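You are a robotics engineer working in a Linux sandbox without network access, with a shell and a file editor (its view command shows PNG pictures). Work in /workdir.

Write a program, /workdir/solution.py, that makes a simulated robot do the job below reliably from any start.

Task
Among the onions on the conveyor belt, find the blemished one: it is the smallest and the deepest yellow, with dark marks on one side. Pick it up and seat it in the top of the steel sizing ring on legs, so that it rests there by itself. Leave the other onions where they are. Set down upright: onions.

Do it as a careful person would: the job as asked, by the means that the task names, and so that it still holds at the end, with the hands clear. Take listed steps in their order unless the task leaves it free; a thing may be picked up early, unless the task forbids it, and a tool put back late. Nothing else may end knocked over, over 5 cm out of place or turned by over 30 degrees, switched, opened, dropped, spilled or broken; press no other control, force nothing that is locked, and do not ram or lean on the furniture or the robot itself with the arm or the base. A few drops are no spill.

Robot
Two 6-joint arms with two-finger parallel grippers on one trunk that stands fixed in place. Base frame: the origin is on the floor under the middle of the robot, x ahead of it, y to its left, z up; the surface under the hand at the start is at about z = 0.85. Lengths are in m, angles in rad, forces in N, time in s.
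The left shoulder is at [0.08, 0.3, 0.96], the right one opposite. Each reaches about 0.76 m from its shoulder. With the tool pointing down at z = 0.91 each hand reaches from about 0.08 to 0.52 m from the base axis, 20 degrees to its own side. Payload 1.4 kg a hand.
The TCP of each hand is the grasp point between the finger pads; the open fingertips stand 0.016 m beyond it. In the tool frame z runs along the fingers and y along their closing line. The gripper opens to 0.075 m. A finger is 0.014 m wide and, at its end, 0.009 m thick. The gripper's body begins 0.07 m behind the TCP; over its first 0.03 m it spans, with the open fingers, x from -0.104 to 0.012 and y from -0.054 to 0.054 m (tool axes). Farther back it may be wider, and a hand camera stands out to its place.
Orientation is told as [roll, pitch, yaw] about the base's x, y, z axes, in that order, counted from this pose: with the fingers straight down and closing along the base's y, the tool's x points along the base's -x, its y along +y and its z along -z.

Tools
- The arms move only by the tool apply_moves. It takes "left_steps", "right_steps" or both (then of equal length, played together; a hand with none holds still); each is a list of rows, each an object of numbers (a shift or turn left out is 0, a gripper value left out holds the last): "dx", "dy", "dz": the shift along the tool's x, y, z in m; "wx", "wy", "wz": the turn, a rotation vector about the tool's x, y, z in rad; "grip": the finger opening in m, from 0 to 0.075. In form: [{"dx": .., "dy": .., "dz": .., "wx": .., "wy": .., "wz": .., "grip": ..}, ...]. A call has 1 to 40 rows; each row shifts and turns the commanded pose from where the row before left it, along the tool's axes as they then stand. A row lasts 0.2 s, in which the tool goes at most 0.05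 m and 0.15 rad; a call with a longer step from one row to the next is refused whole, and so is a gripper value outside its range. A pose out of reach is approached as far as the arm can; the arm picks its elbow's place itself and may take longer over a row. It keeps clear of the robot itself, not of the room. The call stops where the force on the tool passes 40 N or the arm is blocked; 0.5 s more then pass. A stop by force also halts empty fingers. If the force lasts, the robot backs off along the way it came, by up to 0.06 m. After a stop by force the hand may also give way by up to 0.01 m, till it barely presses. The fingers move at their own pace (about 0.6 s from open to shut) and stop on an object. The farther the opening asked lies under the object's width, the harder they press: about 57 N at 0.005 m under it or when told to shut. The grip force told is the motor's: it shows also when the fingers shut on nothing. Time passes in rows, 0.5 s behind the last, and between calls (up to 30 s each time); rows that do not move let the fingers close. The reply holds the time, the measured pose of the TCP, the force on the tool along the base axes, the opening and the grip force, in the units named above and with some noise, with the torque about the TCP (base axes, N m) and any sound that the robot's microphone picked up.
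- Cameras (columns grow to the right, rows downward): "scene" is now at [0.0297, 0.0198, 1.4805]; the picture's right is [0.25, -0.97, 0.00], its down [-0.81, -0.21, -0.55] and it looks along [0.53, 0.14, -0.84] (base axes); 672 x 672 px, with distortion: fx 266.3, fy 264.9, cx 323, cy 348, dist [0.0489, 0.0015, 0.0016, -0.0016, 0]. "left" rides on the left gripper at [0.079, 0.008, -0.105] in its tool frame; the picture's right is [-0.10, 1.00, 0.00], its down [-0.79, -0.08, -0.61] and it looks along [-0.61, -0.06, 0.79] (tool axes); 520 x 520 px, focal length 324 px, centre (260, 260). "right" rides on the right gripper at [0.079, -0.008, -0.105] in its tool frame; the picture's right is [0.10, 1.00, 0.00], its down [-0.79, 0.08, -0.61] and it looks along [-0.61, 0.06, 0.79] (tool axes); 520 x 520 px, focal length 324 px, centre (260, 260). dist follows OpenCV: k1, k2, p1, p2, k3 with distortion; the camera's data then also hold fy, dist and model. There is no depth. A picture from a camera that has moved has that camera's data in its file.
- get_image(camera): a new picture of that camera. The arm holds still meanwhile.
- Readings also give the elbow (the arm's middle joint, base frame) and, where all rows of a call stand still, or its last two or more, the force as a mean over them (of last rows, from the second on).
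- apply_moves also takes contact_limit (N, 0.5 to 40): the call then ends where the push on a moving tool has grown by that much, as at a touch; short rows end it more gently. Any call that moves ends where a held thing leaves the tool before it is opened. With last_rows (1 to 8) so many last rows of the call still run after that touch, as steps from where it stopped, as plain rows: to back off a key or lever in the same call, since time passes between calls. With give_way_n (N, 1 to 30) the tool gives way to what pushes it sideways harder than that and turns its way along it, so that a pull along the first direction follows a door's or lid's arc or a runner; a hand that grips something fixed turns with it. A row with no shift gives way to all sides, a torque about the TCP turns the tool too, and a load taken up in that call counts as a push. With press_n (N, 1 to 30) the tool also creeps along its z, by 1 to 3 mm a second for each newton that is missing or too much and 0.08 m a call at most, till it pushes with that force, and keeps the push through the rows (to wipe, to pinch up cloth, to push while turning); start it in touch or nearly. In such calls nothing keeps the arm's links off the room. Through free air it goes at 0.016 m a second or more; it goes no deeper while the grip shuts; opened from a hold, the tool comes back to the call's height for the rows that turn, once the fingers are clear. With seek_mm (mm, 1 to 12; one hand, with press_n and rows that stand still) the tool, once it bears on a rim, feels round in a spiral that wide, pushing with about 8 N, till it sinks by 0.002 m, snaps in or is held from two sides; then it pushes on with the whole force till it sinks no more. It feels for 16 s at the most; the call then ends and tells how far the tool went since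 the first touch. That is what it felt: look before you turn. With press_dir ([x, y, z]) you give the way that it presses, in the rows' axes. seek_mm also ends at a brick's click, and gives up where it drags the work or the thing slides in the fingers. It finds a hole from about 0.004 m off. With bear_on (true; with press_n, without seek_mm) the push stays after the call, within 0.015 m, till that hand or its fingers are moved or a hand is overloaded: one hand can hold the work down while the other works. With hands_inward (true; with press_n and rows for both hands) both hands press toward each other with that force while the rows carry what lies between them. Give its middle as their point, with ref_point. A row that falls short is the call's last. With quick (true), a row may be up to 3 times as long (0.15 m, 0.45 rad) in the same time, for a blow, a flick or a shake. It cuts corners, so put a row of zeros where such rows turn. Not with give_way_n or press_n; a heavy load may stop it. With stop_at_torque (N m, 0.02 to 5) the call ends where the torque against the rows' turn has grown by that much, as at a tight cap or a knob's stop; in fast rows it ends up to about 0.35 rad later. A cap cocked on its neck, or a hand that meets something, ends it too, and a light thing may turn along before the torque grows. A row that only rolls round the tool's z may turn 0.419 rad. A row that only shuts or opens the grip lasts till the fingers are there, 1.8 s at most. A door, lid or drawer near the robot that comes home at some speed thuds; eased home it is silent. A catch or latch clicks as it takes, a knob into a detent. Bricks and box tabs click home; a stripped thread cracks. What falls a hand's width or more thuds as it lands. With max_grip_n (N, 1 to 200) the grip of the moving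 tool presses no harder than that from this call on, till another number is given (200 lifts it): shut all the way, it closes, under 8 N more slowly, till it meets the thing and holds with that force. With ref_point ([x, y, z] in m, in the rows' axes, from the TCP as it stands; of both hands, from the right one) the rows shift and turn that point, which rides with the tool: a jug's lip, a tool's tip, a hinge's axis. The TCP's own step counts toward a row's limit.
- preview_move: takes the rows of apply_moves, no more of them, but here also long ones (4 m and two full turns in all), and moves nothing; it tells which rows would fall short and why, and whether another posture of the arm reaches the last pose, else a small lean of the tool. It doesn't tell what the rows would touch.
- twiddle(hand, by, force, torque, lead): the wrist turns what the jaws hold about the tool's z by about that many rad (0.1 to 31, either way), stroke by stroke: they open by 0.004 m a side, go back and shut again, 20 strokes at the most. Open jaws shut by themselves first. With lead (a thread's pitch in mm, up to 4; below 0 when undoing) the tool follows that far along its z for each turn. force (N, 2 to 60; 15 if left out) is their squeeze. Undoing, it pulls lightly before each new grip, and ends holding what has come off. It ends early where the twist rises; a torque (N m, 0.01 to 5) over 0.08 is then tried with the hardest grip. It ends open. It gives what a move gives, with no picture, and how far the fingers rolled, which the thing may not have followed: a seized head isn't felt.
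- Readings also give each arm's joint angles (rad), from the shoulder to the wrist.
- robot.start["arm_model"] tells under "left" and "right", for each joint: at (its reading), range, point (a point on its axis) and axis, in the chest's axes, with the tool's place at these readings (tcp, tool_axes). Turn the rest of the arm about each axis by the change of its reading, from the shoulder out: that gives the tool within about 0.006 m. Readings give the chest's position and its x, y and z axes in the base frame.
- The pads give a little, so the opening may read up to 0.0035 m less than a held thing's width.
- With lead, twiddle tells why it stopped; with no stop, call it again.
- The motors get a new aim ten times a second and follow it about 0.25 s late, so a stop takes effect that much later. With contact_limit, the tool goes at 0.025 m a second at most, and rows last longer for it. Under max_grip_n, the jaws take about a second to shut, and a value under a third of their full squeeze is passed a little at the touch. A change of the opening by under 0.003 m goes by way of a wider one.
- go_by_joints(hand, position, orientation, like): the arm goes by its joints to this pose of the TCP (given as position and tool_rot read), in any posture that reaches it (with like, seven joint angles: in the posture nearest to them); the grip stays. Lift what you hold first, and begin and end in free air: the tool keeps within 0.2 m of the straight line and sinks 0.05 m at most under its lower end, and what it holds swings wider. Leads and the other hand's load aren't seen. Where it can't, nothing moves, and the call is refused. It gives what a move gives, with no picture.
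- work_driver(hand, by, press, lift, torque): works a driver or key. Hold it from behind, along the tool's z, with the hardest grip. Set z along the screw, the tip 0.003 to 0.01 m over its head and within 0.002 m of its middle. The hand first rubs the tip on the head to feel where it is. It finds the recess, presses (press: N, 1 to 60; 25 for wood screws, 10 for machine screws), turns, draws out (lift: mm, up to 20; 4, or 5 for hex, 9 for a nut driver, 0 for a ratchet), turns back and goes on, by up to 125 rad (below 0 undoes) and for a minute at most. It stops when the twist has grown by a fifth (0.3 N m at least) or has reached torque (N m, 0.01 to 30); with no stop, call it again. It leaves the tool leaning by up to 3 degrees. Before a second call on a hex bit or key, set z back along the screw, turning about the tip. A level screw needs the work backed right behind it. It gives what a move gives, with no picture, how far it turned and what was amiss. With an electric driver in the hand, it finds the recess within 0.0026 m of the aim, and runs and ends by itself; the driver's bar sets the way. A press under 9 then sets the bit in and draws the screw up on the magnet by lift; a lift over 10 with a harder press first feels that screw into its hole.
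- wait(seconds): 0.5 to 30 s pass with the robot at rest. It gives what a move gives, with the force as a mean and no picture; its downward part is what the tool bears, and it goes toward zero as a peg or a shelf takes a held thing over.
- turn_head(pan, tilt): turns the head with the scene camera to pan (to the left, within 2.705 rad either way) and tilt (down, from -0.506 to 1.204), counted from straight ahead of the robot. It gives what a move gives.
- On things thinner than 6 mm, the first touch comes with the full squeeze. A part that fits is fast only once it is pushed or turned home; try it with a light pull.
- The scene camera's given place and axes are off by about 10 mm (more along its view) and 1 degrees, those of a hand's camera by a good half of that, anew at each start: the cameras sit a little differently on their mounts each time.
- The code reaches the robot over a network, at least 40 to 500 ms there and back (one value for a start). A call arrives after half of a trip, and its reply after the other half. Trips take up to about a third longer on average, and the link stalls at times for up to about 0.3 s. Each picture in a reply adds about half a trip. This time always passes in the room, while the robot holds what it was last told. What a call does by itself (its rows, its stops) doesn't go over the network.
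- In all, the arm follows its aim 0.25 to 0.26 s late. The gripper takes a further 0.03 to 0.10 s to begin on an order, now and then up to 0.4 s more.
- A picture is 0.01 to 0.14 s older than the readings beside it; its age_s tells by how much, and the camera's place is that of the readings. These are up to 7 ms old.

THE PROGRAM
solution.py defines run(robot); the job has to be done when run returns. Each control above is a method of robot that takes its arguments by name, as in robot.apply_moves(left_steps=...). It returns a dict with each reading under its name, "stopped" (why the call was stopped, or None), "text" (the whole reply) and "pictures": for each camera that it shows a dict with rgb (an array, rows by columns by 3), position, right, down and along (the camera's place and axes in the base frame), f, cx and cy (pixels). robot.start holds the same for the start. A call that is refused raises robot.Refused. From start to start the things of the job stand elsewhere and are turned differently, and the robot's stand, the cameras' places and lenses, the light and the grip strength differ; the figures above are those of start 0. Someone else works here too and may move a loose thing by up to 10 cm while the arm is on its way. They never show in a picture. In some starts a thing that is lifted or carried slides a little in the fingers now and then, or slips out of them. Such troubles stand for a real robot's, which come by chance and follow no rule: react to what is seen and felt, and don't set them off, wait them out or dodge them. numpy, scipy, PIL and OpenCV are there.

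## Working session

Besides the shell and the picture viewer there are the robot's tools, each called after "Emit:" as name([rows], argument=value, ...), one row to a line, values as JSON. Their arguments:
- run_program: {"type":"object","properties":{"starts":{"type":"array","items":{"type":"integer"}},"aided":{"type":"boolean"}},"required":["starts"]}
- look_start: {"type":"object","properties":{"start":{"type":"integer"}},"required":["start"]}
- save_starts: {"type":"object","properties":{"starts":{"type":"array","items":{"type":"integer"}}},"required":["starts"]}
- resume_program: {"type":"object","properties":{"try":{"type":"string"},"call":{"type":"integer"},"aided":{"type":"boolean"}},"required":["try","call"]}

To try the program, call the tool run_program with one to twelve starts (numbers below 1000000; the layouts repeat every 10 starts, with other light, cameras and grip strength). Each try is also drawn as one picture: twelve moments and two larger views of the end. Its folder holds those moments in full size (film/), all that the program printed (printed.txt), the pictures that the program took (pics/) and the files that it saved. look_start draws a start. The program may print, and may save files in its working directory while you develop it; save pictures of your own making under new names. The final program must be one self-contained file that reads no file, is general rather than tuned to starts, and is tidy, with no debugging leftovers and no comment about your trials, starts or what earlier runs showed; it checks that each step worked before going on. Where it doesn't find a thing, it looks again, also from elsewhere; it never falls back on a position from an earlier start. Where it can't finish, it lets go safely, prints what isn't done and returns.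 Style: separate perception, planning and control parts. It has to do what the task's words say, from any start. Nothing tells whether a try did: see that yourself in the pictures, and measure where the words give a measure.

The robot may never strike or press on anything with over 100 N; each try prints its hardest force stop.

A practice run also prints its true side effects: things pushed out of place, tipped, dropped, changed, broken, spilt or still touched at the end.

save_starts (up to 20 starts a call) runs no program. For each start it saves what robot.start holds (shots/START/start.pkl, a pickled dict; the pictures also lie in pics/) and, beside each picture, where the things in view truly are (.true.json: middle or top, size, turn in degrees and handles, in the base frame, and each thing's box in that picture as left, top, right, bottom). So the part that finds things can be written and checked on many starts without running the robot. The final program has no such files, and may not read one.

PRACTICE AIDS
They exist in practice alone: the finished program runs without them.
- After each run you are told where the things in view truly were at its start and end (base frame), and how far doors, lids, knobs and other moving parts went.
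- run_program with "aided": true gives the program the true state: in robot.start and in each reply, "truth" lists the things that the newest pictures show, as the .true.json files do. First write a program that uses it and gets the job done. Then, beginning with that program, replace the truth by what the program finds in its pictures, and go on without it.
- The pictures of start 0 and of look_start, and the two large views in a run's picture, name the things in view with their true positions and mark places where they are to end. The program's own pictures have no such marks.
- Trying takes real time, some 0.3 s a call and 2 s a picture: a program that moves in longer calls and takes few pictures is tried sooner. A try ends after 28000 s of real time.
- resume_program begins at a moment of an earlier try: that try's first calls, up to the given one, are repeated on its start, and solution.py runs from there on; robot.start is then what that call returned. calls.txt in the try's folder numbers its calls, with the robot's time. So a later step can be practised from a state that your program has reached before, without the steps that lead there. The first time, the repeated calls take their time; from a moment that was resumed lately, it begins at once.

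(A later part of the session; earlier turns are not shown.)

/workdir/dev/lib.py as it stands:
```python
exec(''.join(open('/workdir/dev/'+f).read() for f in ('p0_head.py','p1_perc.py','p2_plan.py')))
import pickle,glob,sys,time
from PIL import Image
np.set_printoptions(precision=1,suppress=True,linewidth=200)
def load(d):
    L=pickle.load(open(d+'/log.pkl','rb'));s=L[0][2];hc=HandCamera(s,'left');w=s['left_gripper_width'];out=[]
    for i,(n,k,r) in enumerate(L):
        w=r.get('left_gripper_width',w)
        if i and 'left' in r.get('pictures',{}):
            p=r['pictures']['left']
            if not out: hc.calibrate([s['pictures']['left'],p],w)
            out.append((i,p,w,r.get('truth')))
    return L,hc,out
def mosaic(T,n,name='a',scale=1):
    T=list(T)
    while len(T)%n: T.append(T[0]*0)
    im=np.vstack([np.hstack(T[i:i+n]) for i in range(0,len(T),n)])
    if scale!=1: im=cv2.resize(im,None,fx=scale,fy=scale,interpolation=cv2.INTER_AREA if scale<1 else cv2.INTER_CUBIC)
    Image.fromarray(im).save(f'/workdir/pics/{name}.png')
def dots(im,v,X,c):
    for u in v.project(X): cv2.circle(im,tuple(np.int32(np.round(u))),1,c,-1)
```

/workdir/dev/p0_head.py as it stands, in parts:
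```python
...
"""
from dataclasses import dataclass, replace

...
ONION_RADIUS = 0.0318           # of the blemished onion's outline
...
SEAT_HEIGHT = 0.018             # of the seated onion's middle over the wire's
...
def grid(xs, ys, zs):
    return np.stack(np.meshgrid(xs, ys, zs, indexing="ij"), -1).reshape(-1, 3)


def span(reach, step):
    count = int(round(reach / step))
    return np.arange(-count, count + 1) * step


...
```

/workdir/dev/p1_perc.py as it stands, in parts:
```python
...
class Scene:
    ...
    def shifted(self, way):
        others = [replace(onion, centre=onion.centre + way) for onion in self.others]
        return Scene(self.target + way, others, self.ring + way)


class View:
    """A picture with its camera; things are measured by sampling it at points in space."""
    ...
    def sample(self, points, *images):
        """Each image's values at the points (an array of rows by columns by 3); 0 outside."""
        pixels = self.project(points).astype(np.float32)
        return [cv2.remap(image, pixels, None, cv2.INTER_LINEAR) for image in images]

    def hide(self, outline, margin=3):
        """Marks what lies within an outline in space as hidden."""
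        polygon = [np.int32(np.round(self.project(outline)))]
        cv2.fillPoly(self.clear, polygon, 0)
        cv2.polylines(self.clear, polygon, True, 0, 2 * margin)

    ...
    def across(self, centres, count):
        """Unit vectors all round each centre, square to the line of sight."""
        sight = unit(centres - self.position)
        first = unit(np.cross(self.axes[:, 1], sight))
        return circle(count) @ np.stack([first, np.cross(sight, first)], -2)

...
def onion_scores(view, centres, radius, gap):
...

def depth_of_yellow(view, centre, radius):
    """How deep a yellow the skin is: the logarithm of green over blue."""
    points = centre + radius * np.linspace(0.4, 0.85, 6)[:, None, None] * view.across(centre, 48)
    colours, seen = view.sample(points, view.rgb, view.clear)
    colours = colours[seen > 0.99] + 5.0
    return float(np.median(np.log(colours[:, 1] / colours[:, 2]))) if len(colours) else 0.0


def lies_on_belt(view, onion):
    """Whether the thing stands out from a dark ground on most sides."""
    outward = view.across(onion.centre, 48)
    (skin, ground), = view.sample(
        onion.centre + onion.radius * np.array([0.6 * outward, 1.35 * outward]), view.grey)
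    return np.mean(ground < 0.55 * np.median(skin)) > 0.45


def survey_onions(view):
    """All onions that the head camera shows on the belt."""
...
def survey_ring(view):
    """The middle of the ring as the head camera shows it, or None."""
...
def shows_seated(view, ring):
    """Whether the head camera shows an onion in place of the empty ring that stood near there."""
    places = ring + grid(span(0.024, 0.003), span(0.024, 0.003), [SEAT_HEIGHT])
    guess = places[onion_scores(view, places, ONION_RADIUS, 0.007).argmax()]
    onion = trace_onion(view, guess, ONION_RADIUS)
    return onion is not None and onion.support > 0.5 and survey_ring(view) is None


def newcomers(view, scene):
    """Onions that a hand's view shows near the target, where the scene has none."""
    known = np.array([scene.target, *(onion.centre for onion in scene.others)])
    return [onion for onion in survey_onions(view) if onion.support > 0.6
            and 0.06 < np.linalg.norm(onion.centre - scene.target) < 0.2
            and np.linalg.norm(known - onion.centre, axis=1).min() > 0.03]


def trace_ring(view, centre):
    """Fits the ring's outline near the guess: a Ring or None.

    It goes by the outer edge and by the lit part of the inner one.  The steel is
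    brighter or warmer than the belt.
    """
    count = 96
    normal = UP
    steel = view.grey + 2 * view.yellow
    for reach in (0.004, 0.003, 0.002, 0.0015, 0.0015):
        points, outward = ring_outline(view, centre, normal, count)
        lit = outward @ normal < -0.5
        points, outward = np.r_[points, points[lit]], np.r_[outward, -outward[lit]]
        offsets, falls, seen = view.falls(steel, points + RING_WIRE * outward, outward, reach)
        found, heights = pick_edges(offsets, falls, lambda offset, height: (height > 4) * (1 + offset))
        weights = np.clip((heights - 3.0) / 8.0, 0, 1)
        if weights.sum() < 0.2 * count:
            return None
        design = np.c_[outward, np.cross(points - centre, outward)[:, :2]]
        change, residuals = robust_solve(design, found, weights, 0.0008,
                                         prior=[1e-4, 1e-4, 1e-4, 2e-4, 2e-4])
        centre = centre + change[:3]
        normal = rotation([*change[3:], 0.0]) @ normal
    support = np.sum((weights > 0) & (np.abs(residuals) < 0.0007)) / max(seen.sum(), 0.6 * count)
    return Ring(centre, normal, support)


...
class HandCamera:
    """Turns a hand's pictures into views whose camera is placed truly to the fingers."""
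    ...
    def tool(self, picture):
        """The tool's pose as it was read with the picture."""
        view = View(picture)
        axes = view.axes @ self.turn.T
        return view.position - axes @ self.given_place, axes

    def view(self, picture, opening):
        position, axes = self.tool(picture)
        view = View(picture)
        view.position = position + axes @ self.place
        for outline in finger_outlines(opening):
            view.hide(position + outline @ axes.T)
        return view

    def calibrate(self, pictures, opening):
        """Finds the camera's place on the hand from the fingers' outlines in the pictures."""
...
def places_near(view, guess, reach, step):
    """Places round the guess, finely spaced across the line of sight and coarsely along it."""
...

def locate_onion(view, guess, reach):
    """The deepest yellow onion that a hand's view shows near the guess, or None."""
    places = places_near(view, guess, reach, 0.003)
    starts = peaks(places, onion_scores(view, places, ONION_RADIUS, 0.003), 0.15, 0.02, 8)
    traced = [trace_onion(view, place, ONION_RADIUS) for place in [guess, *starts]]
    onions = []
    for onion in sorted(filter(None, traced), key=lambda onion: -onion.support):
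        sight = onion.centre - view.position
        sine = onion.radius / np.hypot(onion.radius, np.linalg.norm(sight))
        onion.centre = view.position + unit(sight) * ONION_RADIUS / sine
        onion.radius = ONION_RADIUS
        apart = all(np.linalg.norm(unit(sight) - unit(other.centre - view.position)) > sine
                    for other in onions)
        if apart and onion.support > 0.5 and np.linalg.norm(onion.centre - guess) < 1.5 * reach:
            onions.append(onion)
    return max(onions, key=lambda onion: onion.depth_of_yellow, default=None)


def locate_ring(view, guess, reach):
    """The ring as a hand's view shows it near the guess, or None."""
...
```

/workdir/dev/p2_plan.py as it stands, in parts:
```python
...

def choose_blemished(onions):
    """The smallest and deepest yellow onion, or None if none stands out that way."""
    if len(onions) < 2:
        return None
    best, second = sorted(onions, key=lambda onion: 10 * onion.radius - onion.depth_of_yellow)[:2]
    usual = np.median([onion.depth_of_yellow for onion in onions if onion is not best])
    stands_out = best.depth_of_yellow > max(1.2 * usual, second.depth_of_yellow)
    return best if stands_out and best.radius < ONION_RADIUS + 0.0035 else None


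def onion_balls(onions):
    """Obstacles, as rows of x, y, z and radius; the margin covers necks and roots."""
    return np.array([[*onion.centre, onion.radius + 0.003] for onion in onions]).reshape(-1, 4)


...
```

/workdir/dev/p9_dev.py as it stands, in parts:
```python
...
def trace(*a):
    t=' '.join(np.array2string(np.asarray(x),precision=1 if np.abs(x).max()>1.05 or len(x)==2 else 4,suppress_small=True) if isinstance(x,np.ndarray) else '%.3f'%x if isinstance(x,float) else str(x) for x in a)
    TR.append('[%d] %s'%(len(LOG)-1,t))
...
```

View /workdir/pics/a.png

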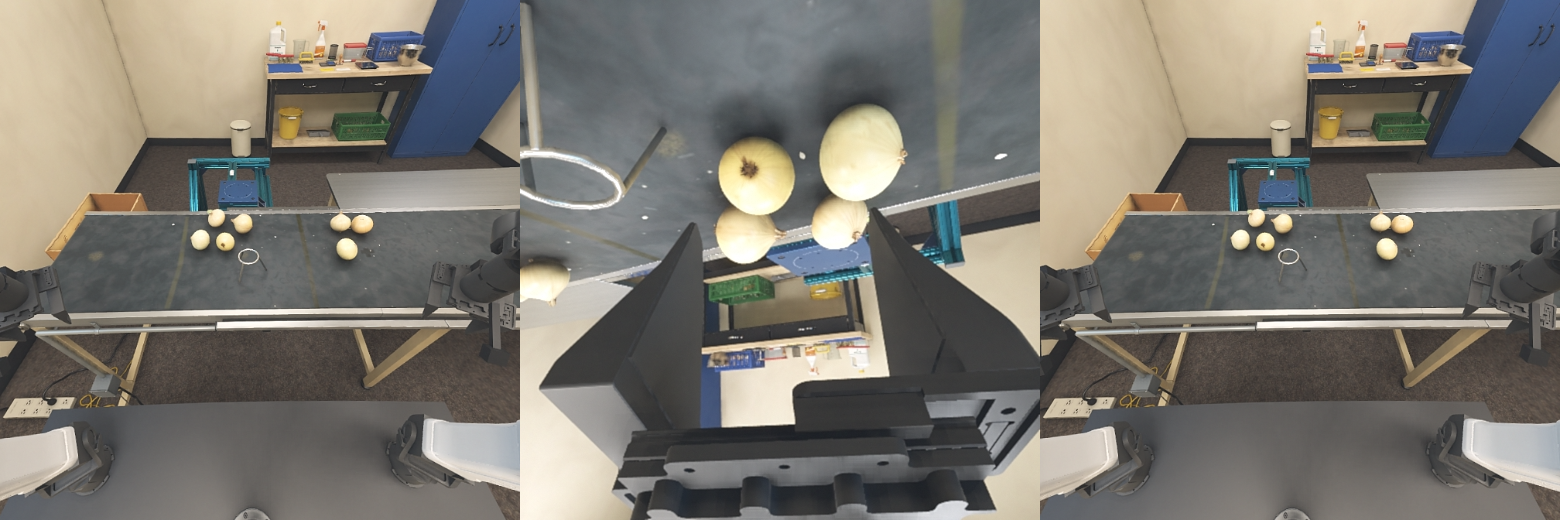

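```bash
cd /workdir/dev; python3 - <<'E'
s=open('p0_head.py').read()
s=s.replace("from dataclasses import","from copy import copy\nfrom dataclasses import")
open('p0_head.py','w').write(s)
s=open('p1_perc.py').read()
s=s.replace(s[s.index('def newcomers'):s.index('def trace_ring')],'')
s=s.replace('''    places = ring + grid(span(0.024, 0.003), span(0.024, 0.003), [SEAT_HEIGHT])
    guess = places[onion_scores(view, places, ONION_RADIUS, 0.007).argmax()]
''','''    places = ring + grid(span(0.048, 0.004), span(0.048, 0.004), [SEAT_HEIGHT])
    guess = places[onion_scores(view, places, ONION_RADIUS, 0.007).argmax()]
''')
s=s.replace('''def locate_onion(view, guess, reach):
    """The deepest yellow onion that a hand's view shows near the guess, or None."""
    places = places_near(view, guess, reach, 0.003)
''','''def locate_onions(view, guess, reach):
    """The onions that a hand's view shows near the guess, the deepest yellow first.

    Each is ranged as if it had the blemished one's size.
    """
    places = places_near(view, guess, reach, 0.003)
''')
s=s.replace('''    return max(onions, key=lambda onion: onion.depth_of_yellow, default=None)
''','''    return sorted(onions, key=lambda onion: -onion.depth_of_yellow)


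def recognise_target(view, scene):
    """Tells the target in a hand's view by its colour and by how its neighbours lie round it.

    Returns its middle, or None, and the onions near it that the scene lacks.
    """
    def is_among(onion, onions):
        return any(np.linalg.norm(onion.centre - other.centre) < 0.03 for other in onions)

    def neighbours(onions):
        return [onion for onion in onions if 0.055 < np.linalg.norm(onion.centre - scene.target) < 0.22]

    expected = neighbours(scene.others)
    for target in locate_onions(view, scene.target, 0.055):
        aligned = copy(view)
        aligned.position = view.position + scene.target - target.centre
        seen = neighbours(survey_onions(aligned))
        if (sum(is_among(onion, seen) for onion in expected) >= len(expected) // 2
                and all(onion.depth_of_yellow < 1.1 * target.depth_of_yellow for onion in seen)):
            return target.centre, [onion for onion in seen
                                   if onion.support > 0.6 and not is_among(onion, scene.others)]
    return None, []
''')
open('p1_perc.py','w').write(s)
E
cat > t_rec.py <<'E'
from lib import *
from multiprocessing import Pool
cv2.setNumThreads(1)
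def f(d):
    L=pickle.load(open(d+'/log.pkl','rb'));s=L[0][2]
    ps=[(i,c,p) for i,(n,k,r) in enumerate(L) for c,p in r.get('pictures',{}).items() if i>0]
    v0=View(ps[0][2]); on=survey_onions(v0);t=choose_blemished(on)
    side=ps[1][1]; hc=HandCamera(s,side); hc.calibrate([s['pictures'][side],ps[1][2]],0.075)
    hv=hc.view(ps[1][2],0.075)
    sc=Scene(t.centre,[o for o in on if o is not t],np.zeros(3))
    t0=time.time();c,new=recognise_target(hv,sc);dt=time.time()-t0
    if c is None: return d[-8:]+' NONE'
    rng=np.random.default_rng(0);res=[]
    base=sc.shifted((c-sc.target)*[1,1,0])
    for k in range(6):
        a=rng.uniform(0,6.28);w=0.06*np.array([np.cos(a),np.sin(a),0])
        c2,n2=recognise_target(hv,base.shifted(w))
        res.append('-' if c2 is None else 'k' if np.linalg.norm(c2-c)<0.01 else 'X')
    res.append(' moved:')
    k=0
    while k<8:   # the head saw the target elsewhere
        a=rng.uniform(0,6.28);w=rng.uniform(0.05,0.1)*np.array([np.cos(a),np.sin(a),0])
        if min(np.linalg.norm(o.centre-base.target-w) for o in base.others)<0.072: continue
        k+=1
        c2,n2=recognise_target(hv,Scene(base.target+w,base.others,base.ring).shifted(rng.normal(0,0.02,3)*[1,1,0]))
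        res.append('-' if c2 is None else 'k%d'%len(n2) if np.linalg.norm(c2-c)<0.01 else 'X')
    return '%s off %s new %d %.1fs %s'%(d[-8:],(c-sc.target)*1e3,len(new),dt,''.join(res))
with Pool(8) as p:
    for r in p.map(f,sorted(glob.glob('/workdir/runs/01[0-3]_*'))): print(r)
E
nproc; OMP_NUM_THREADS=1 OPENBLAS_NUM_THREADS=1 python3 t_rec.py
```

```text
2multiprocessing.pool.RemoteTraceback: 
"""
Traceback (most recent call last):
  File "/workdir/dev/t_rec.py", line 8, in f
    side=ps[1][1]; hc=HandCamera(s,side); hc.calibrate([s['pictures'][side],ps[1][2]],0.075)
                      ~~~~~~~~~~^^^^^^^^
  File "<string>", line 361, in __init__
  File "<string>", line 65, in tool_pose
KeyError: 'scene_tool_rot'
"""

The above exception was the direct cause of the following exception:

Traceback (most recent call last):
  File "/workdir/dev/t_rec.py", line 29, in <module>
    for r in p.map(f,sorted(glob.glob('/workdir/runs/01[0-3]_*'))): print(r)
             ~~~~~^^^^^^^^^^^^^^^^^^^^^^^^^^^^^^^^^^^^^^^^^^^^^^^^
KeyError: 'scene_tool_rot'
```

```bash
cd /workdir/dev; python3 - <<'E'
s=open('t_rec.py').read()
s=s.replace("    v0=View(ps[0][2])","    while ps[1][1]=='scene': print(d,'extra head view'); ps=ps[1:]\n    v0=View(ps[0][2])").replace('Pool(8)','Pool(2)').replace('p.map','p.imap')
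open('t_rec.py','w').write(s)
E
time OMP_NUM_THREADS=1 OPENBLAS_NUM_THREADS=1 python3 t_rec.py
```

```text
/workdir/runs/012_start106 extra head view
_start10 off [14.8 -1.3  6.1] new 0 0.4s kkkkkk moved:-X-----k2
_start11 off [-16.2   0.5   5. ] new 0 0.4s kkkkkk moved:--------
_start12 off [-5.3 -8.8 10. ] new 0 0.4s kkkkkk moved:--------
_start13 off [ 5.4 -9.5 -7. ] new 0 0.4s kkkkkk moved:--k1-----
_start14 off [ 2.2  3.9 -2.4] new 0 0.3s kkkkkk moved:-k4k4-k4---
_start15 off [-3.2 -5.8  1.8] new 0 0.3s kkkkkk moved:--------
_start16 off [-22.    5.1   6.1] new 0 0.3s kkkkkk moved:--------
_start17 off [ 7.4 -6.3  5.9] new 0 0.3s kkkkkk moved:--k1-----
_start18 off [ -1.5 -17.9   1.3] new 0 0.3s kkkkkk moved:-k2k2-k3---
_start19 off [23.6  6.5 10.4] new 0 0.3s kkkkkk moved:--------
_start10 off [13.  -0.2  7.2] new 0 0.4s kkkkkk moved:-------k2
_start12 off [-6.3 -8.5  9.5] new 0 0.4s kkkkkk moved:--k2-----
_start14 off [ 2.5  3.9 -2.5] new 0 0.3s kkkkkk moved:-k3k4-k4---
_start18 off [ -1.3 -18.1   1.3] new 0 0.4s kkkkkk moved:-k2k3-k2X--
_start19 off [24.4  7.3 10.2] new 0 0.4s kkkkkk moved:--------
_start21 off [-9.6 -9.9  5.6] new 0 0.5s kkkkkk moved:--------
start100 off [-13.4  39.6   7.2] new 0 0.4s kkkkkk moved:-------k2
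start101 off [ 2.4 -8.   7.6] new 0 0.4s kkkkkk moved:--------
start102 off [-19.5 -10.1   8.4] new 0 0.4s kkkkkk moved:--------
start103 off [12.7 -5.6 -5.8] new 0 0.5s kkkkkk moved:--k1-----
start104 off [-11.7   1.   -3. ] new 0 0.4s kkkkkk moved:-k3k3-k3---
start105 off [  2.6 -16.    0.4] new 0 0.4s kkkkkk moved:--------
start106 off [-6.9  5.5  4.5] new 0 0.5s kkkkkk moved:--------
start107 off [17.9 -2.5  7.3] new 0 0.4s kkkkkk moved:--------
start108 off [-19.1 -28.7   1.9] new 0 0.4s kkkkkk moved:-k2k1-k2---
start109 off [ 7.1 19.6  8.2] new 0 0.5s kkkkkk moved:--------
start110 off [-13.9   5.3   4. ] new 0 0.4s kkkkkk moved:-------k2
start112 NONE
start200 off [-26.6  29.3   4.4] new 0 0.4s kkkkkk moved:-X-----k2
start201 off [-7.   9.3  5.4] new 0 0.7s kkkkkk moved:--------
start202 NONE
start203 off [  1.  -17.2  -4.2] new 0 0.5s kkkkkk moved:--k1-----
start204 off [-6.2 -1.7 -3.3] new 0 0.5s kkkkkk moved:-k3k3-k4---
start205 off [-7.5 -3.5  0.9] new 0 0.5s kkkkkk moved:--------
start206 off [-53.   -3.2   3.5] new 0 0.4s kkkkkk moved:--------
start207 off [-6.9 -9.9  5.6] new 0 0.4s kkkkkk moved:--------
start208 off [-16.8  -6.4   1.9] new 0 0.5s kkkkkk moved:-k2k2-k2---
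start209 off [27.5 -5.5  9.5] new 0 0.4s kkkkkk moved:--------
real	2m22.350s
user	3m45.073s
sys	0m50.847s
```

```bash
cd /workdir/dev; cat > t_y.py <<'E'
from lib import *
T=[]
for d in ('012_start112','013_start202','010_start11'):
    L=pickle.load(open('/workdir/runs/'+d+'/log.pkl','rb'));s=L[0][2]
    ps=[(i,c,p) for i,(n,k,r) in enumerate(L) for c,p in r.get('pictures',{}).items() if i>0]
    v0=View(ps[0][2]); on=survey_onions(v0);t=choose_blemished(on)
    side=ps[1][1]; hc=HandCamera(s,side); hc.calibrate([s['pictures'][side],ps[1][2]],0.075)
    hv=hc.view(ps[1][2],0.075)
    c=locate_onions(hv,t.centre,0.055)
    print(d,[( (o.centre-t.centre)*1e3,round(o.depth_of_yellow,2)) for o in c])
    hv.position=hv.position+t.centre-c[0].centre
    print('  exp',[(o.centre-t.centre)*1e3 for o in on if np.linalg.norm(o.centre-t.centre)<0.22])
    for o in survey_onions(hv): print('  seen',(o.centre-t.centre)*1e3,'%.2f %.2f'%(o.depth_of_yellow,o.support))
    T.append(np.array(ps[1][2]['rgb']))
mosaic(T,3)
L=pickle.load(open('/workdir/runs/012_start106/log.pkl','rb'))
for p in [r['pictures']['scene'] for n,k,r in L[1:] if 'scene' in r.get('pictures',{})][:2]:
    v=View(p);print(survey_ring(v))
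    for o in survey_onions(v): print(o.centre*1e3,'%.1f %.2f %.2f'%(o.radius*1e3,o.depth_of_yellow,o.support))
E
python3 t_y.py
```

```text
012_start112 [(array([18.2,  2.6,  7.6]), 0.26)]
  exp [array([0., 0., 0.]), array([ 98.9, -25.5,   2.8]), array([ 13.6, 128.8,   1.2]), array([138.1,  79.9,   1. ])]
  seen [100.5 -23.1   2.5] 0.30 0.72
  seen [ 16.4 130.1   1.2] 0.30 0.44
  seen [ 1.8  1.  -1.3] 0.26 0.86
  seen [171.1  87.3  -4.2] 0.15 0.64
013_start202 [(array([ 67.1, -16. ,  26.9]), 0.25), (array([ 2.6, 20.5,  6.5]), 0.22)]
  exp [array([0., 0., 0.]), array([ 98.3, -26.5,   2.9]), array([ 14.9, 125.1,   1.1]), array([138.6,  76.3,   1.5])]
  seen [ 1.4  0.4 -0.7] 0.25 0.77
  seen [ 261.9 -157.8   -0.1] 0.22 0.57
  seen [ 261.2 -157.7    0.1] 0.22 0.61
  seen [-73.5 137.8  -3.3] 0.21 0.80
  seen [-85.6  23.5  -4.2] 0.22 0.96
  seen [ 259.  -169.    -3.1] 0.60 0.52
010_start11 [(array([-16.2,   0.5,   5. ]), 0.22)]
  exp [array([0., 0., 0.]), array([119.6, -69.7,   3.8]), array([33. , 87. ,  1.8]), array([163.5,  39. ,   2.9])]
  seen [ 1.1 -0.3 -1. ] 0.22 0.90
  seen [20.2 85.8  0.6] 0.12 0.44
  seen [131.  -61.9   4.4] 0.21 0.77
  seen [ 200.4 -496.3    8. ] 0.17 0.72
[ 0.6 -0.   0.9]
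[662.6  80.3 883.1] 33.1 0.27 1.00
[ 622.8 -340.   885.6] 35.6 0.20 0.96
[ 751.7 -429.5  886.2] 36.2 0.27 0.94
[757.2  17.4 886. ] 36.0 0.23 0.96
[794.3 121.8 884.4] 34.4 0.17 0.84
[671.4 168.4 884.2] 34.2 0.16 1.00
[ 762.7 -352.6  884. ] 34.0 0.18 0.94
[ 0.6 -0.   0.9]
[667.9  79.5 883.4] 33.4 0.29 1.00
[ 761.8 -436.4  886.6] 36.6 0.28 0.96
[ 630.1 -345.3  885.7] 35.7 0.22 0.91
[764.8  16.3 886.4] 36.4 0.23 0.97
[801.5 121.  884.5] 34.5 0.18 0.85
[676.1 168.3 884.4] 34.4 0.17 1.00
[ 771.5 -358.1  884.6] 34.6 0.20 0.97
```

View /workdir/pics/a.png

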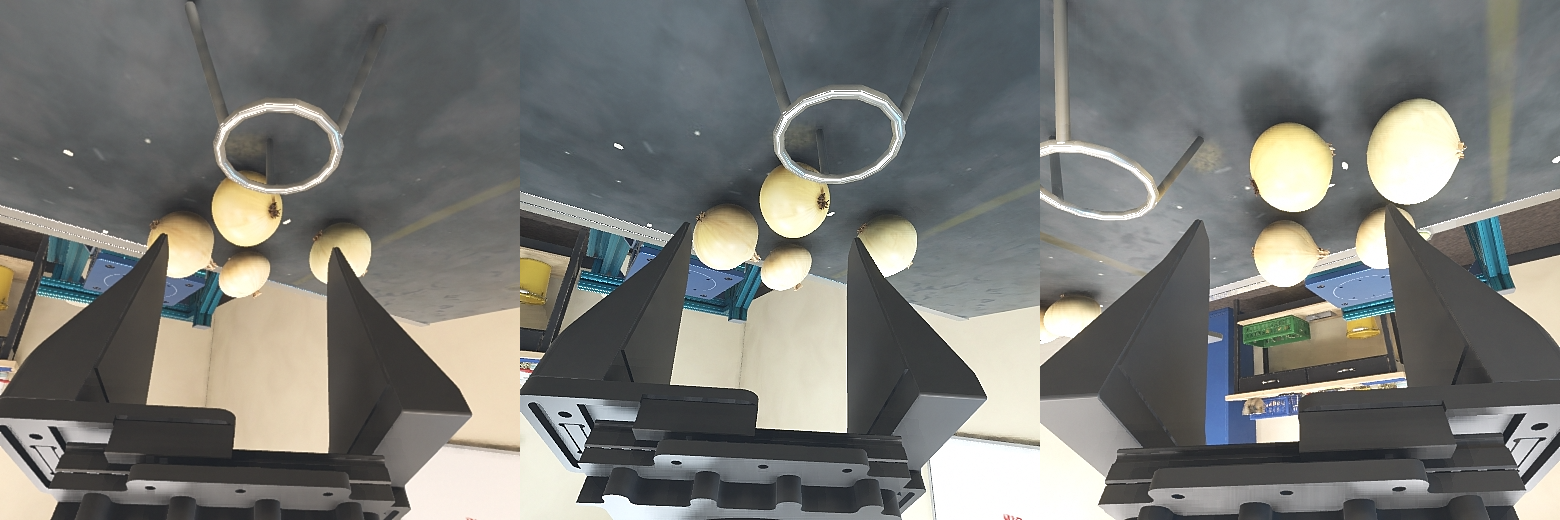

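```bash
cd /workdir/dev; ls ../shots | wc -l; ls ../shots/3 ../shots/3/pics; cat > c_get.py <<'E'
from lib import *
import json
TG={0:(0.706,0.265),1:(0.6,0.136),2:(0.617,-0.008),3:(0.618,0.083),4:(0.583,0.166),5:(0.588,0.134),6:(0.671,0.081),7:(0.62,0.083),8:(0.531,0.12),9:(0.75,0.263)}
def samp(view,o):
    pts=o.centre+o.radius*np.sqrt(np.linspace(0.02,0.8,12))[:,None,None]*view.across(o.centre,40)
    c,seen=view.sample(pts,view.rgb,view.clear)
    return c[seen>0.99]
D=[]
def head(name,start,p):
    v=View(p);on=survey_onions(v)
    tg=np.array(TG[start%10])
    if not on: return
    d=[np.linalg.norm(o.centre[:2]-tg) for o in on]
    if min(d)>0.05: return
    t=on[int(np.argmin(d))]
    D.append(dict(kind='head',name=name,on=[(o is t,o.radius,o.support,samp(v,o)) for o in on]))
    return t,on
for s in range(40):
    st=pickle.load(open('/workdir/shots/%d/start.pkl'%s,'rb'))
    head('shot%d'%s,s,st['pictures']['scene'])
for d in sorted(glob.glob('/workdir/runs/01[0-3]_*')):
    L=pickle.load(open(d+'/log.pkl','rb'));s=L[0][2];n=int(d.split('start')[1])
    ps=[(i,c,p) for i,(_,k,r) in enumerate(L) for c,p in r.get('pictures',{}).items() if i>0]
    t,on=head(d[-12:],n,ps[0][2])
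    ps=[x for x in ps if x[1]!='scene']
    side=ps[0][1]; hc=HandCamera(s,side); hc.calibrate([s['pictures'][side],ps[0][2]],0.075)
    hv=hc.view(ps[0][2],0.075)
    c=min(locate_onions(hv,t.centre,0.055),key=lambda o:np.linalg.norm(o.centre-t.centre))
    al=copy(hv);al.position=hv.position+t.centre-c.centre
    seen=[o for o in survey_onions(al) if 0.055<np.linalg.norm(o.centre-t.centre)<0.25]
    D.append(dict(kind='hand',name=d[-12:],on=[(True,c.radius,c.support,samp(hv,c))]+[(False,o.radius,o.support,samp(al,o)) for o in seen]))
pickle.dump(D,open('col.pkl','wb'));print(len(D))
E
python3 c_get.py; cat > c_ev.py <<'E'
import pickle,numpy as np
D=pickle.load(open('col.pkl','rb'))
def unclip(c,q=0.3,lim=240):
    m=c.max(1); k=(m<max(lim,np.quantile(m,q)))|(m<=np.quantile(m,q)); return c[k]
def L(c): return np.log(c+5.)
F={'gb':lambda c:np.median(L(c)[:,1]-L(c)[:,2]),
   'gb_un':lambda c:np.median(L(unclip(c))@[0,1,-1]),
   'gb_dark30':lambda c:np.median(L(unclip(c,0.3,0))@[0,1,-1]),
   'gb_q80':lambda c:np.quantile(L(c)@[0,1,-1],0.8),}
for k in (0.5,1,1.5,2,3):
    F['h%.1f'%k]=lambda c,k=k:np.median(L(c)@[-k,1+k,-1])
    F['h%.1f_un'%k]=lambda c,k=k:np.median(L(unclip(c))@[-k,1+k,-1])
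    F['h%.1f_d30'%k]=lambda c,k=k:np.median(L(unclip(c,0.3,0))@[-k,1+k,-1])
    F['h%.1f_q80'%k]=lambda c,k=k:np.quantile(L(c)@[-k,1+k,-1],0.8)
for n,f in F.items():
    s=''
    for kind in ('head','hand'):
        m=[];sp=[]
        for d in D:
            if d['kind']!=kind or len(d['on'])<2: continue
            t=[f(o[3]) for o in d['on'] if o[0]][0];ot=sorted(f(o[3]) for o in d['on'] if not o[0])
            m.append(t-ot[-1]); sp.append(ot[-1]-ot[-2] if len(ot)>1 else 0)
        m=np.array(m)
        s+=' %s margin min %.3f p10 %.3f med %.3f | 2nd-3rd med %.3f max %.3f ;'%(kind,m.min(),np.quantile(m,.1),np.median(m),np.median(sp),max(sp))
    print('%-10s'%n,s)
r=np.array([[[o[1] for o in d['on'] if o[0]][0],min(o[1] for o in d['on'] if not o[0])] for d in D if d['kind']=='head'])*1e3
print('radius target',r[:,0].min(),r[:,0].max(),'others min',r[:,1].min(),'margin',np.sort(r[:,1]-r[:,0])[:8])
E
python3 c_ev.py
```

```text
40
../shots/3:
pics
start.pkl

../shots/3/pics:
000_left.json
000_left.png
000_left.true.json
000_right.json
000_right.png
000_right.true.json
000_scene.json
000_scene.png
000_scene.true.json
116
gb          head margin min -0.004 p10 0.024 med 0.057 | 2nd-3rd med 0.023 max 0.060 ; hand margin min -0.030 p10 0.075 med 0.120 | 2nd-3rd med 0.025 max 0.089 ;
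gb_un       head margin min 0.005 p10 0.019 med 0.061 | 2nd-3rd med 0.034 max 0.092 ; hand margin min 0.029 p10 0.085 med 0.124 | 2nd-3rd med 0.024 max 0.103 ;
gb_dark30   head margin min 0.022 p10 0.032 med 0.057 | 2nd-3rd med 0.057 max 0.096 ; hand margin min 0.027 p10 0.111 med 0.130 | 2nd-3rd med 0.029 max 0.103 ;
gb_q80      head margin min -0.029 p10 0.028 med 0.051 | 2nd-3rd med 0.050 max 0.095 ; hand margin min 0.033 p10 0.106 med 0.134 | 2nd-3rd med 0.032 max 0.095 ;
h0.5        head margin min 0.026 p10 0.043 med 0.062 | 2nd-3rd med 0.009 max 0.050 ; hand margin min -0.012 p10 0.079 med 0.111 | 2nd-3rd med 0.021 max 0.086 ;
h0.5_un     head margin min 0.023 p10 0.050 med 0.075 | 2nd-3rd med 0.014 max 0.054 ; hand margin min 0.047 p10 0.094 med 0.116 | 2nd-3rd med 0.024 max 0.059 ;
h0.5_d30    head margin min 0.056 p10 0.063 med 0.087 | 2nd-3rd med 0.020 max 0.058 ; hand margin min 0.036 p10 0.095 med 0.131 | 2nd-3rd med 0.025 max 0.059 ;
h0.5_q80    head margin min 0.010 p10 0.059 med 0.080 | 2nd-3rd med 0.025 max 0.064 ; hand margin min 0.051 p10 0.106 med 0.133 | 2nd-3rd med 0.024 max 0.059 ;
h1.0        head margin min 0.028 p10 0.045 med 0.063 | 2nd-3rd med 0.011 max 0.040 ; hand margin min -0.006 p10 0.075 med 0.104 | 2nd-3rd med 0.013 max 0.079 ;
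h1.0_un     head margin min 0.019 p10 0.046 med 0.075 | 2nd-3rd med 0.019 max 0.045 ; hand margin min 0.032 p10 0.090 med 0.113 | 2nd-3rd med 0.013 max 0.056 ;
h1.0_d30    head margin min 0.049 p10 0.060 med 0.079 | 2nd-3rd med 0.020 max 0.042 ; hand margin min 0.016 p10 0.083 med 0.128 | 2nd-3rd med 0.016 max 0.066 ;
h1.0_q80    head margin min 0.038 p10 0.064 med 0.083 | 2nd-3rd med 0.017 max 0.062 ; hand margin min 0.032 p10 0.099 med 0.130 | 2nd-3rd med 0.013 max 0.057 ;
h1.5        head margin min 0.021 p10 0.035 med 0.055 | 2nd-3rd med 0.018 max 0.047 ; hand margin min 0.001 p10 0.064 med 0.091 | 2nd-3rd med 0.014 max 0.075 ;
h1.5_un     head margin min 0.014 p10 0.032 med 0.060 | 2nd-3rd med 0.026 max 0.047 ; hand margin min 0.005 p10 0.067 med 0.098 | 2nd-3rd med 0.023 max 0.075 ;
h1.5_d30    head margin min 0.024 p10 0.032 med 0.057 | 2nd-3rd med 0.030 max 0.050 ; hand margin min -0.003 p10 0.063 med 0.108 | 2nd-3rd med 0.036 max 0.083 ;
h1.5_q80    head margin min 0.024 p10 0.045 med 0.067 | 2nd-3rd med 0.028 max 0.056 ; hand margin min 0.028 p10 0.081 med 0.114 | 2nd-3rd med 0.027 max 0.071 ;
h2.0        head margin min 0.004 p10 0.024 med 0.043 | 2nd-3rd med 0.018 max 0.043 ; hand margin min -0.003 p10 0.047 med 0.078 | 2nd-3rd med 0.027 max 0.084 ;
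h2.0_un     head margin min -0.000 p10 0.017 med 0.045 | 2nd-3rd med 0.023 max 0.056 ; hand margin min -0.018 p10 0.048 med 0.078 | 2nd-3rd med 0.044 max 0.097 ;
h2.0_d30    head margin min -0.004 p10 0.014 med 0.036 | 2nd-3rd med 0.024 max 0.075 ; hand margin min -0.028 p10 0.036 med 0.085 | 2nd-3rd med 0.064 max 0.114 ;
h2.0_q80    head margin min 0.014 p10 0.027 med 0.053 | 2nd-3rd med 0.024 max 0.043 ; hand margin min 0.023 p10 0.059 med 0.092 | 2nd-3rd med 0.047 max 0.089 ;
h3.0        head margin min -0.018 p10 0.003 med 0.019 | 2nd-3rd med 0.006 max 0.069 ; hand margin min -0.008 p10 0.012 med 0.045 | 2nd-3rd med 0.056 max 0.096 ;
h3.0_un     head margin min -0.018 p10 -0.007 med 0.017 | 2nd-3rd med 0.010 max 0.111 ; hand margin min -0.028 p10 0.008 med 0.033 | 2nd-3rd med 0.087 max 0.145 ;
h3.0_d30    head margin min -0.044 p10 -0.031 med 0.002 | 2nd-3rd med 0.015 max 0.120 ; hand margin min -0.042 p10 -0.031 med 0.023 | 2nd-3rd med 0.116 max 0.162 ;
h3.0_q80    head margin min -0.014 p10 0.008 med 0.026 | 2nd-3rd med 0.012 max 0.070 ; hand margin min -0.023 p10 0.022 med 0.050 | 2nd-3rd med 0.060 max 0.114 ;
radius target 31.665462412119684 34.39431997242251 others min 27.22267308068348 margin [-6.15432148 -5.8957814  -5.70646385 -5.04531925 -4.90536279 -4.4923373
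 -3.78659265 -3.75559747]
```

```bash
cd /workdir/dev; cat > c_ev2.py <<'E'
import pickle,numpy as np
D=pickle.load(open('col.pkl','rb'))
def f(c,k,q):
    m=c.max(1); c=c[m<=np.quantile(m,q)]
    return np.median(np.log(c+5.)@[-k,1+k,-1])
for k in (0.5,0.65,0.8):
  for q in (0.2,0.3,0.4,0.5):
    s=''
    for kind in ('head','hand'):
        m=[];sp=[]
        for d in D:
            if d['kind']!=kind or len(d['on'])<2: continue
            t=[f(o[3],k,q) for o in d['on'] if o[0]][0];ot=sorted(f(o[3],k,q) for o in d['on'] if not o[0])
            m.append(t-ot[-1]); sp.append(ot[-1]-ot[-2] if len(ot)>1 else 0)
        m=np.array(m)
        s+=' %s min %.3f %.3f med %.3f | 2-3 p90 %.3f max %.3f ;'%(kind,*np.sort(m)[:2],np.median(m),np.quantile(sp,.9),max(sp))
    print(k,q,s)
k,q=.65,.3
A=[];B=[]
for d in D:
    if d['kind']!='head': continue
    on=sorted(((f(o[3],k,q),o[1]*1e3,o[0]) for o in d['on']),reverse=True)
    A.append((on[0][0]-on[1][0],on[0][1]-np.median([o[1] for o in on[1:]]),on[0][1]))
    B.append((on[1][0]-on[2][0],on[1][1]-np.median([o[1] for o in on[2:]]),on[1][1]))
np.set_printoptions(precision=3,suppress=True)
A=np.array(A);B=np.array(B)
print(A.min(0),A.max(0),np.sort(A[:,1])[-6:]);print(B[B[:,0]>0.03])
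E
python3 c_ev2.py
```

```text
0.5 0.2  head min 0.050 0.055 med 0.087 | 2-3 p90 0.029 max 0.055 ; hand min -0.059 0.051 med 0.125 | 2-3 p90 0.046 max 0.054 ;
0.5 0.3  head min 0.056 0.057 med 0.087 | 2-3 p90 0.033 max 0.058 ; hand min 0.036 0.071 med 0.131 | 2-3 p90 0.042 max 0.059 ;
0.5 0.4  head min 0.043 0.052 med 0.085 | 2-3 p90 0.037 max 0.051 ; hand min 0.037 0.070 med 0.132 | 2-3 p90 0.043 max 0.067 ;
0.5 0.5  head min 0.033 0.051 med 0.081 | 2-3 p90 0.040 max 0.052 ; hand min 0.033 0.056 med 0.133 | 2-3 p90 0.045 max 0.071 ;
0.65 0.2  head min 0.049 0.058 med 0.087 | 2-3 p90 0.021 max 0.040 ; hand min -0.049 0.050 med 0.124 | 2-3 p90 0.041 max 0.060 ;
0.65 0.3  head min 0.060 0.064 med 0.087 | 2-3 p90 0.022 max 0.045 ; hand min 0.037 0.064 med 0.130 | 2-3 p90 0.043 max 0.054 ;
0.65 0.4  head min 0.052 0.061 med 0.087 | 2-3 p90 0.026 max 0.042 ; hand min 0.036 0.066 med 0.133 | 2-3 p90 0.039 max 0.054 ;
0.65 0.5  head min 0.042 0.052 med 0.084 | 2-3 p90 0.031 max 0.045 ; hand min 0.030 0.058 med 0.130 | 2-3 p90 0.040 max 0.059 ;
0.8 0.2  head min 0.042 0.053 med 0.083 | 2-3 p90 0.027 max 0.048 ; hand min -0.043 0.044 med 0.120 | 2-3 p90 0.048 max 0.068 ;
0.8 0.3  head min 0.055 0.057 med 0.086 | 2-3 p90 0.024 max 0.035 ; hand min 0.029 0.055 med 0.129 | 2-3 p90 0.041 max 0.058 ;
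0.8 0.4  head min 0.058 0.058 med 0.086 | 2-3 p90 0.024 max 0.041 ; hand min 0.033 0.060 med 0.130 | 2-3 p90 0.040 max 0.052 ;
0.8 0.5  head min 0.048 0.052 med 0.084 | 2-3 p90 0.029 max 0.051 ; hand min 0.028 0.052 med 0.130 | 2-3 p90 0.037 max 0.051 ;
[ 0.06  -3.57  31.665] [ 0.126 -1.106 34.394] [-1.368 -1.348 -1.345 -1.274 -1.227 -1.106]
[[ 0.045  1.938 36.064]
 [ 0.033  1.671 35.932]
 [ 0.031  1.509 37.408]]
```

```bash
cd /workdir/dev; python3 - <<'E'
s=open('p1_perc.py').read()
old=s[s.index('def depth_of_yellow'):s.index('def lies_on_belt')]
new='''def depth_of_yellow(view, centre, radius):
    """How far the skin's green lies above its blue, less any leaning to red.

    It goes by the skin's darker part, which the light does not wash out.
    """
    shares = np.sqrt(np.linspace(0.02, 0.8, 12))[:, None, None]
    colours, seen = view.sample(centre + radius * shares * view.across(centre, 40),
                                view.rgb, view.clear)
    colours = colours[seen > 0.99]
    if not len(colours):
        return 0.0
    colours = colours[colours.max(axis=1) <= np.quantile(colours.max(axis=1), 0.35)]
    return float(np.median(np.log(colours + 5.0) @ [-0.75, 1.75, -1.0]))


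'''
s=s.replace(old,new)
s=s.replace('''        if (sum(is_among(onion, seen) for onion in expected) >= len(expected) // 2
                and all(onion.depth_of_yellow < 1.1 * target.depth_of_yellow for onion in seen)):
            return target.centre, [onion for onion in seen
                                   if onion.support > 0.6 and not is_among(onion, scene.others)]
''','''        plain = [onion for onion in seen if onion.support > 0.6]
        if (sum(is_among(onion, seen) for onion in expected) >= len(expected) // 2
                and all(onion.depth_of_yellow < target.depth_of_yellow - 0.01 for onion in plain)):
            return target.centre, [onion for onion in plain if not is_among(onion, scene.others)]
''')
open('p1_perc.py','w').write(s)
s=open('p2_plan.py').read()
old=s[s.index('def choose_blemished'):s.index('def onion_balls')]
new='''def choose_blemished(onions):
    """The onion that is clearly the deepest yellow, and small; None if there is no such."""
    if len(onions) < 2:
        return None
    best, *rest = sorted(onions, key=lambda onion: -onion.depth_of_yellow)
    stands_out = best.depth_of_yellow > rest[0].depth_of_yellow + 0.025
    small = best.radius < np.median([onion.radius for onion in rest]) + 0.0005
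    return best if stands_out and small else None


'''
s=s.replace(old,new)
open('p2_plan.py','w').write(s)
E
time OMP_NUM_THREADS=1 OPENBLAS_NUM_THREADS=1 python3 t_rec.py | awk '{print $1,$(NF-4),$(NF-3),$(NF-1),$NF}' | paste - - 
```

```text
/workdir/runs/012_start106 /workdir/runs/012_start106 extra head view /workdir/runs/012_start106 head view	_start10 new 0 kkkkkk moved:-X-----k2
_start11 new 0 kkkkkk moved:--------	_start12 new 0 kkkkkk moved:--------
_start13 new 0 kkkkkk moved:--k1-----	_start14 new 0 kkkkkk moved:-k4k4-k4---
_start15 new 0 kkkkkk moved:--------	_start16 new 0 kkkkkk moved:--------
_start17 new 0 kkkkkk moved:--k1-----	_start18 new 0 kkkkkk moved:-k2k2-k3X--
_start19 new 0 kkkkkk moved:--------	_start10 new 0 kkkkkk moved:-X-----k2
_start12 new 0 kkkkkk moved:--k2-----	_start14 new 0 kkkkkk moved:-k3k4-k4---
_start18 new 0 kkkkkk moved:-k2k3-k2X--	_start19 new 0 kkkkkk moved:--------
_start21 new 0 kkkkkk moved:--------	start100 new 0 kkkkkk moved:-------k2
start101 new 0 kkkkkk moved:--------	start102 new 0 kkkkkk moved:--------
start103 new 0 kkkkkk moved:--k1-----	start104 new 0 kkkkkk moved:-k3k3Xk3---
start105 new 0 kkkkkk moved:--------	start106 new 0 kkkkkk moved:--------
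start107 new 0 kkkkkk moved:--------	start108 new 0 kkkkkk moved:-k2k1-k2---
start109 new 0 kkkkkk moved:--------	start110 new 0 kkkkkk moved:-------k2
start112 new 1 kkkkkk moved:--------	start200 new 0 kkkkkk moved:-X-----k2
start201 new 0 kkkkkk moved:--------	start202 new 0 kkkkkk moved:--------
start203 new 0 kkkkkk moved:--k1-----	start204 new 0 kkkkkk moved:-k3k3-k4---
start205 new 0 kkkkkk moved:--------	start206 new 0 kkkkkk moved:--------
start207 new 0 kkkkkk moved:--------	start208 new 0 kkkkkk moved:Xk2k2-k2---
start209 new 0 kkkkkk moved:--------	
real	2m30.497s
user	3m57.624s
sys	0m54.779s
```

```bash
cd /workdir/dev; python3 - <<'E'
s=open('t_rec.py').read()
s=s.replace("        c2,n2=recognise_target(hv,Scene(base.target+w,base.others,base.ring).shifted(rng.normal(0,0.02,3)*[1,1,0]))\n","""        S=Scene(base.target+w,base.others,base.ring).shifted(rng.normal(0,0.02,3)*[1,1,0])
        c2,n2=recognise_target(hv,S)
        if c2 is not None and np.linalg.norm(c2-c)>0.01:
            print(d[-8:],'X',(c2-c)*1e3,[( (o.centre-c)*1e3,round(o.depth_of_yellow,2),round(o.support,2)) for o in locate_onions(hv,S.target,0.055)])
            al=copy(hv);al.position=hv.position+S.target-c2
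            print('    exp',[(o.centre-S.target)*1e3 for o in S.others if np.linalg.norm(o.centre-S.target)<0.22])
            print('    seen',[((o.centre-S.target)*1e3,round(o.depth_of_yellow,2),round(float(o.support),2)) for o in survey_onions(al)])
""").replace("for k in range(6):","for k in range(6):\n        rng.uniform();continue").replace("sorted(glob.glob('/workdir/runs/01[0-3]_*'))","['/workdir/runs/'+x for x in ('010_start10','010_start18','012_start104','013_start208')]")
open('t_rec2.py','w').write(s)
E
OMP_NUM_THREADS=1 OPENBLAS_NUM_THREADS=1 python3 t_rec2.py | sed 's/array//g'
```

```text
_start18 X [-4.1 76.5 61.3] [(([-4.1, 76.5, 61.3]), 0.05, np.float64(0.58))]
    exp [([150.1,  -6.7,   2. ])]
    seen [(([14.2, -6.6,  6.9]), 0.05, 0.49), (([  70.7, -123.4,    2.4]), 0.54, 0.56), (([367. , -62.3,   4.8]), 0.09, 0.57)]
start208 X [-122.3  -56.4   61.6] [(([-122.3,  -56.4,   61.6]), 0.04, np.float64(0.52)), (([-25.4, -91.1,   4.3]), 0.04, np.float64(0.53))]
    exp [([169.7, 107.1,   2.1])]
    seen [(([191.3,   8.1,  -6.4]), 0.21, 0.54)]
_start10 X [ 27.3 120.5  52.7] [(([ 27.3, 120.5,  52.7]), 0.0, np.float64(0.54))]
    exp [([-117.3, -176.9,    1.7])]
    seen [(([ -75.8, -299.5,    2.6]), 0.05, 0.64)]
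start104 X [ -36.6 -106.1   61.5] [(([-67. , -72.9,  40.2]), 0.01, np.float64(0.56)), (([ -36.6, -106.1,   61.5]), 0.01, np.float64(0.62))]
    exp [([149.7, 124.8,   2.1])]
    seen [(([ 37.1, 152. ,   6.5]), 0.02, 0.42)]
_start10 off [14.8 -1.3  6.1] new 0 0.6s  moved:-X-----k2
_start18 off [ -1.5 -17.9   1.3] new 0 0.6s  moved:-k2k2-k3X--
start104 off [-11.7   1.   -3. ] new 0 0.6s  moved:-k3k3Xk3---
start208 off [-16.8  -6.4   1.9] new 0 0.5s  moved:Xk2k2-k2---
```

```bash
cd /workdir/dev; python3 - <<'E'
import pickle,numpy as np
D=pickle.load(open('col.pkl','rb'))
def f(c,k=.75,q=.35):
    m=c.max(1); c=c[m<=np.quantile(m,q)]
    return np.median(np.log(c+5.)@[-k,1+k,-1])
for kind in ('head','hand'):
    t=np.sort([f(o[3]) for d in D if d['kind']==kind for o in d['on'] if o[0]]);o=np.sort([f(o[3]) for d in D if d['kind']==kind for o in d['on'] if not o[0]])
    print(kind,t[[0,1,len(t)//2,-1]].round(2),o[[0,1,len(o)//2,-1]].round(2))
E
```

```text
head [0.26 0.27 0.31 0.37] [-0.01  0.    0.19  0.26]
hand [0.28 0.3  0.36 0.4 ] [0.03 0.09 0.21 0.26]
```

```bash
cd /workdir/dev; sed -i 's/        if apart and onion.support > 0.5 and np.linalg.norm(onion.centre - guess) < 1.5 \* reach:/        if (apart and onion.support > 0.5 and onion.depth_of_yellow > 0.15\n                and np.linalg.norm(onion.centre - guess) < 1.5 * reach):/' p1_perc.py; cat > t_low.py <<'E'
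from lib import *
import re
for d in sorted(glob.glob('/workdir/runs/012_*')):
    L=pickle.load(open(d+'/log.pkl','rb'));s=L[0][2];t=open(d+'/trace.txt').read()
    ps=[(i,c,p) for i,(_,k,r) in enumerate(L) for c,p in r.get('pictures',{}).items() if i>0 and c!='scene']
    side=ps[0][1]; hc=HandCamera(s,side); hc.calibrate([s['pictures'][side],ps[0][2]],0.075)
    i0,r=re.findall(r'\[(\d+)\] ring \[(.*?)\]',t)[-1];r=np.array(r.split(),float)
    _,h,w=re.findall(r'\[(\d+)\] held \[(.*?)\] (\S+)',t)[-1];h=np.array(h.split(),float)/1e3
    out=[]
    for i,c,p in [x for x in ps if x[0]>=int(i0)][:-1]:
        v=hc.view(p,float(w));pos,ax=hc.tool(p);cen=pos+ax@h
        v.hide(cen+1.06*ONION_RADIUS*v.across(cen,32))
        g=locate_ring(v,r,0.01)
        if g is None: out.append('None');continue
        out.append('%.2f%s'%(g.support,((g.centre-r)*1e3).round(0).astype(int)))
    print(d[-3:],' '.join(out))
E
python3 t_low.py
```

```text
100 0.72[ 0 -2  0] 0.68[0 0 0] 0.70[ 0 -1  0] 0.57[-3  2  3] 0.50[-2  1  2] None None None
101 0.91[-1 -3  0] 0.83[0 0 0] 0.86[0 0 0] 0.91[-1  0  0] 0.90[-1  1 -1] 0.90[-1  0 -1] 0.88[ 0  0 -1] 0.89[ 0  0 -1]
102 0.74[0 0 0] 0.72[0 0 0] 0.84[1 2 1] 0.71[1 3 0] 0.57[1 2 0] 0.50[1 2 0] 0.52[0 2 0] None None None
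103 0.76[1 2 0] 0.74[1 2 0] 0.74[1 1 0] 0.57[-1  2 -1] 0.52[ 0  2 -1] None None None
104 0.77[-1  2  0] 0.81[0 2 0] 0.77[0 1 0] None None None None None None
105 0.96[0 0 0] 0.93[0 0 0] 0.91[ 0  0 -1] 0.71[ 0  1 -1] 0.76[-1  0 -1] 0.73[ 1 -1 -1] 0.75[ 1 -1 -1]
106 0.76[-1 -1  0] 0.77[-1 -1  0] 0.75[1 1 0] 0.61[1 2 0] 0.61[0 2 0] None None
107 0.82[1 0 0] 0.80[1 1 0] 0.77[ 1  1 -1] 0.57[ 0  1 -1] 0.50[ 0  0 -1] None 0.52[ 2 -1  0]
108 0.83[0 0 0] 0.82[0 1 1] 0.76[0 1 0] 0.59[-1  1 -1] 0.66[-1  1  0] 0.57[0 0 0]
109 0.76[1 0 0] 0.69[1 0 1] 0.71[-1  1  0] 0.56[-2  2  0] 0.50[-2  2  0] None None
110 None 0.67[-2  0  1] 0.68[-2  0  0] None None None
112 0.88[1 0 0] 0.82[ 0 -1 -1] 0.74[ 0 -1 -1] 0.68[-1 -1 -1] 0.52[ 0 -1 -1] None
```

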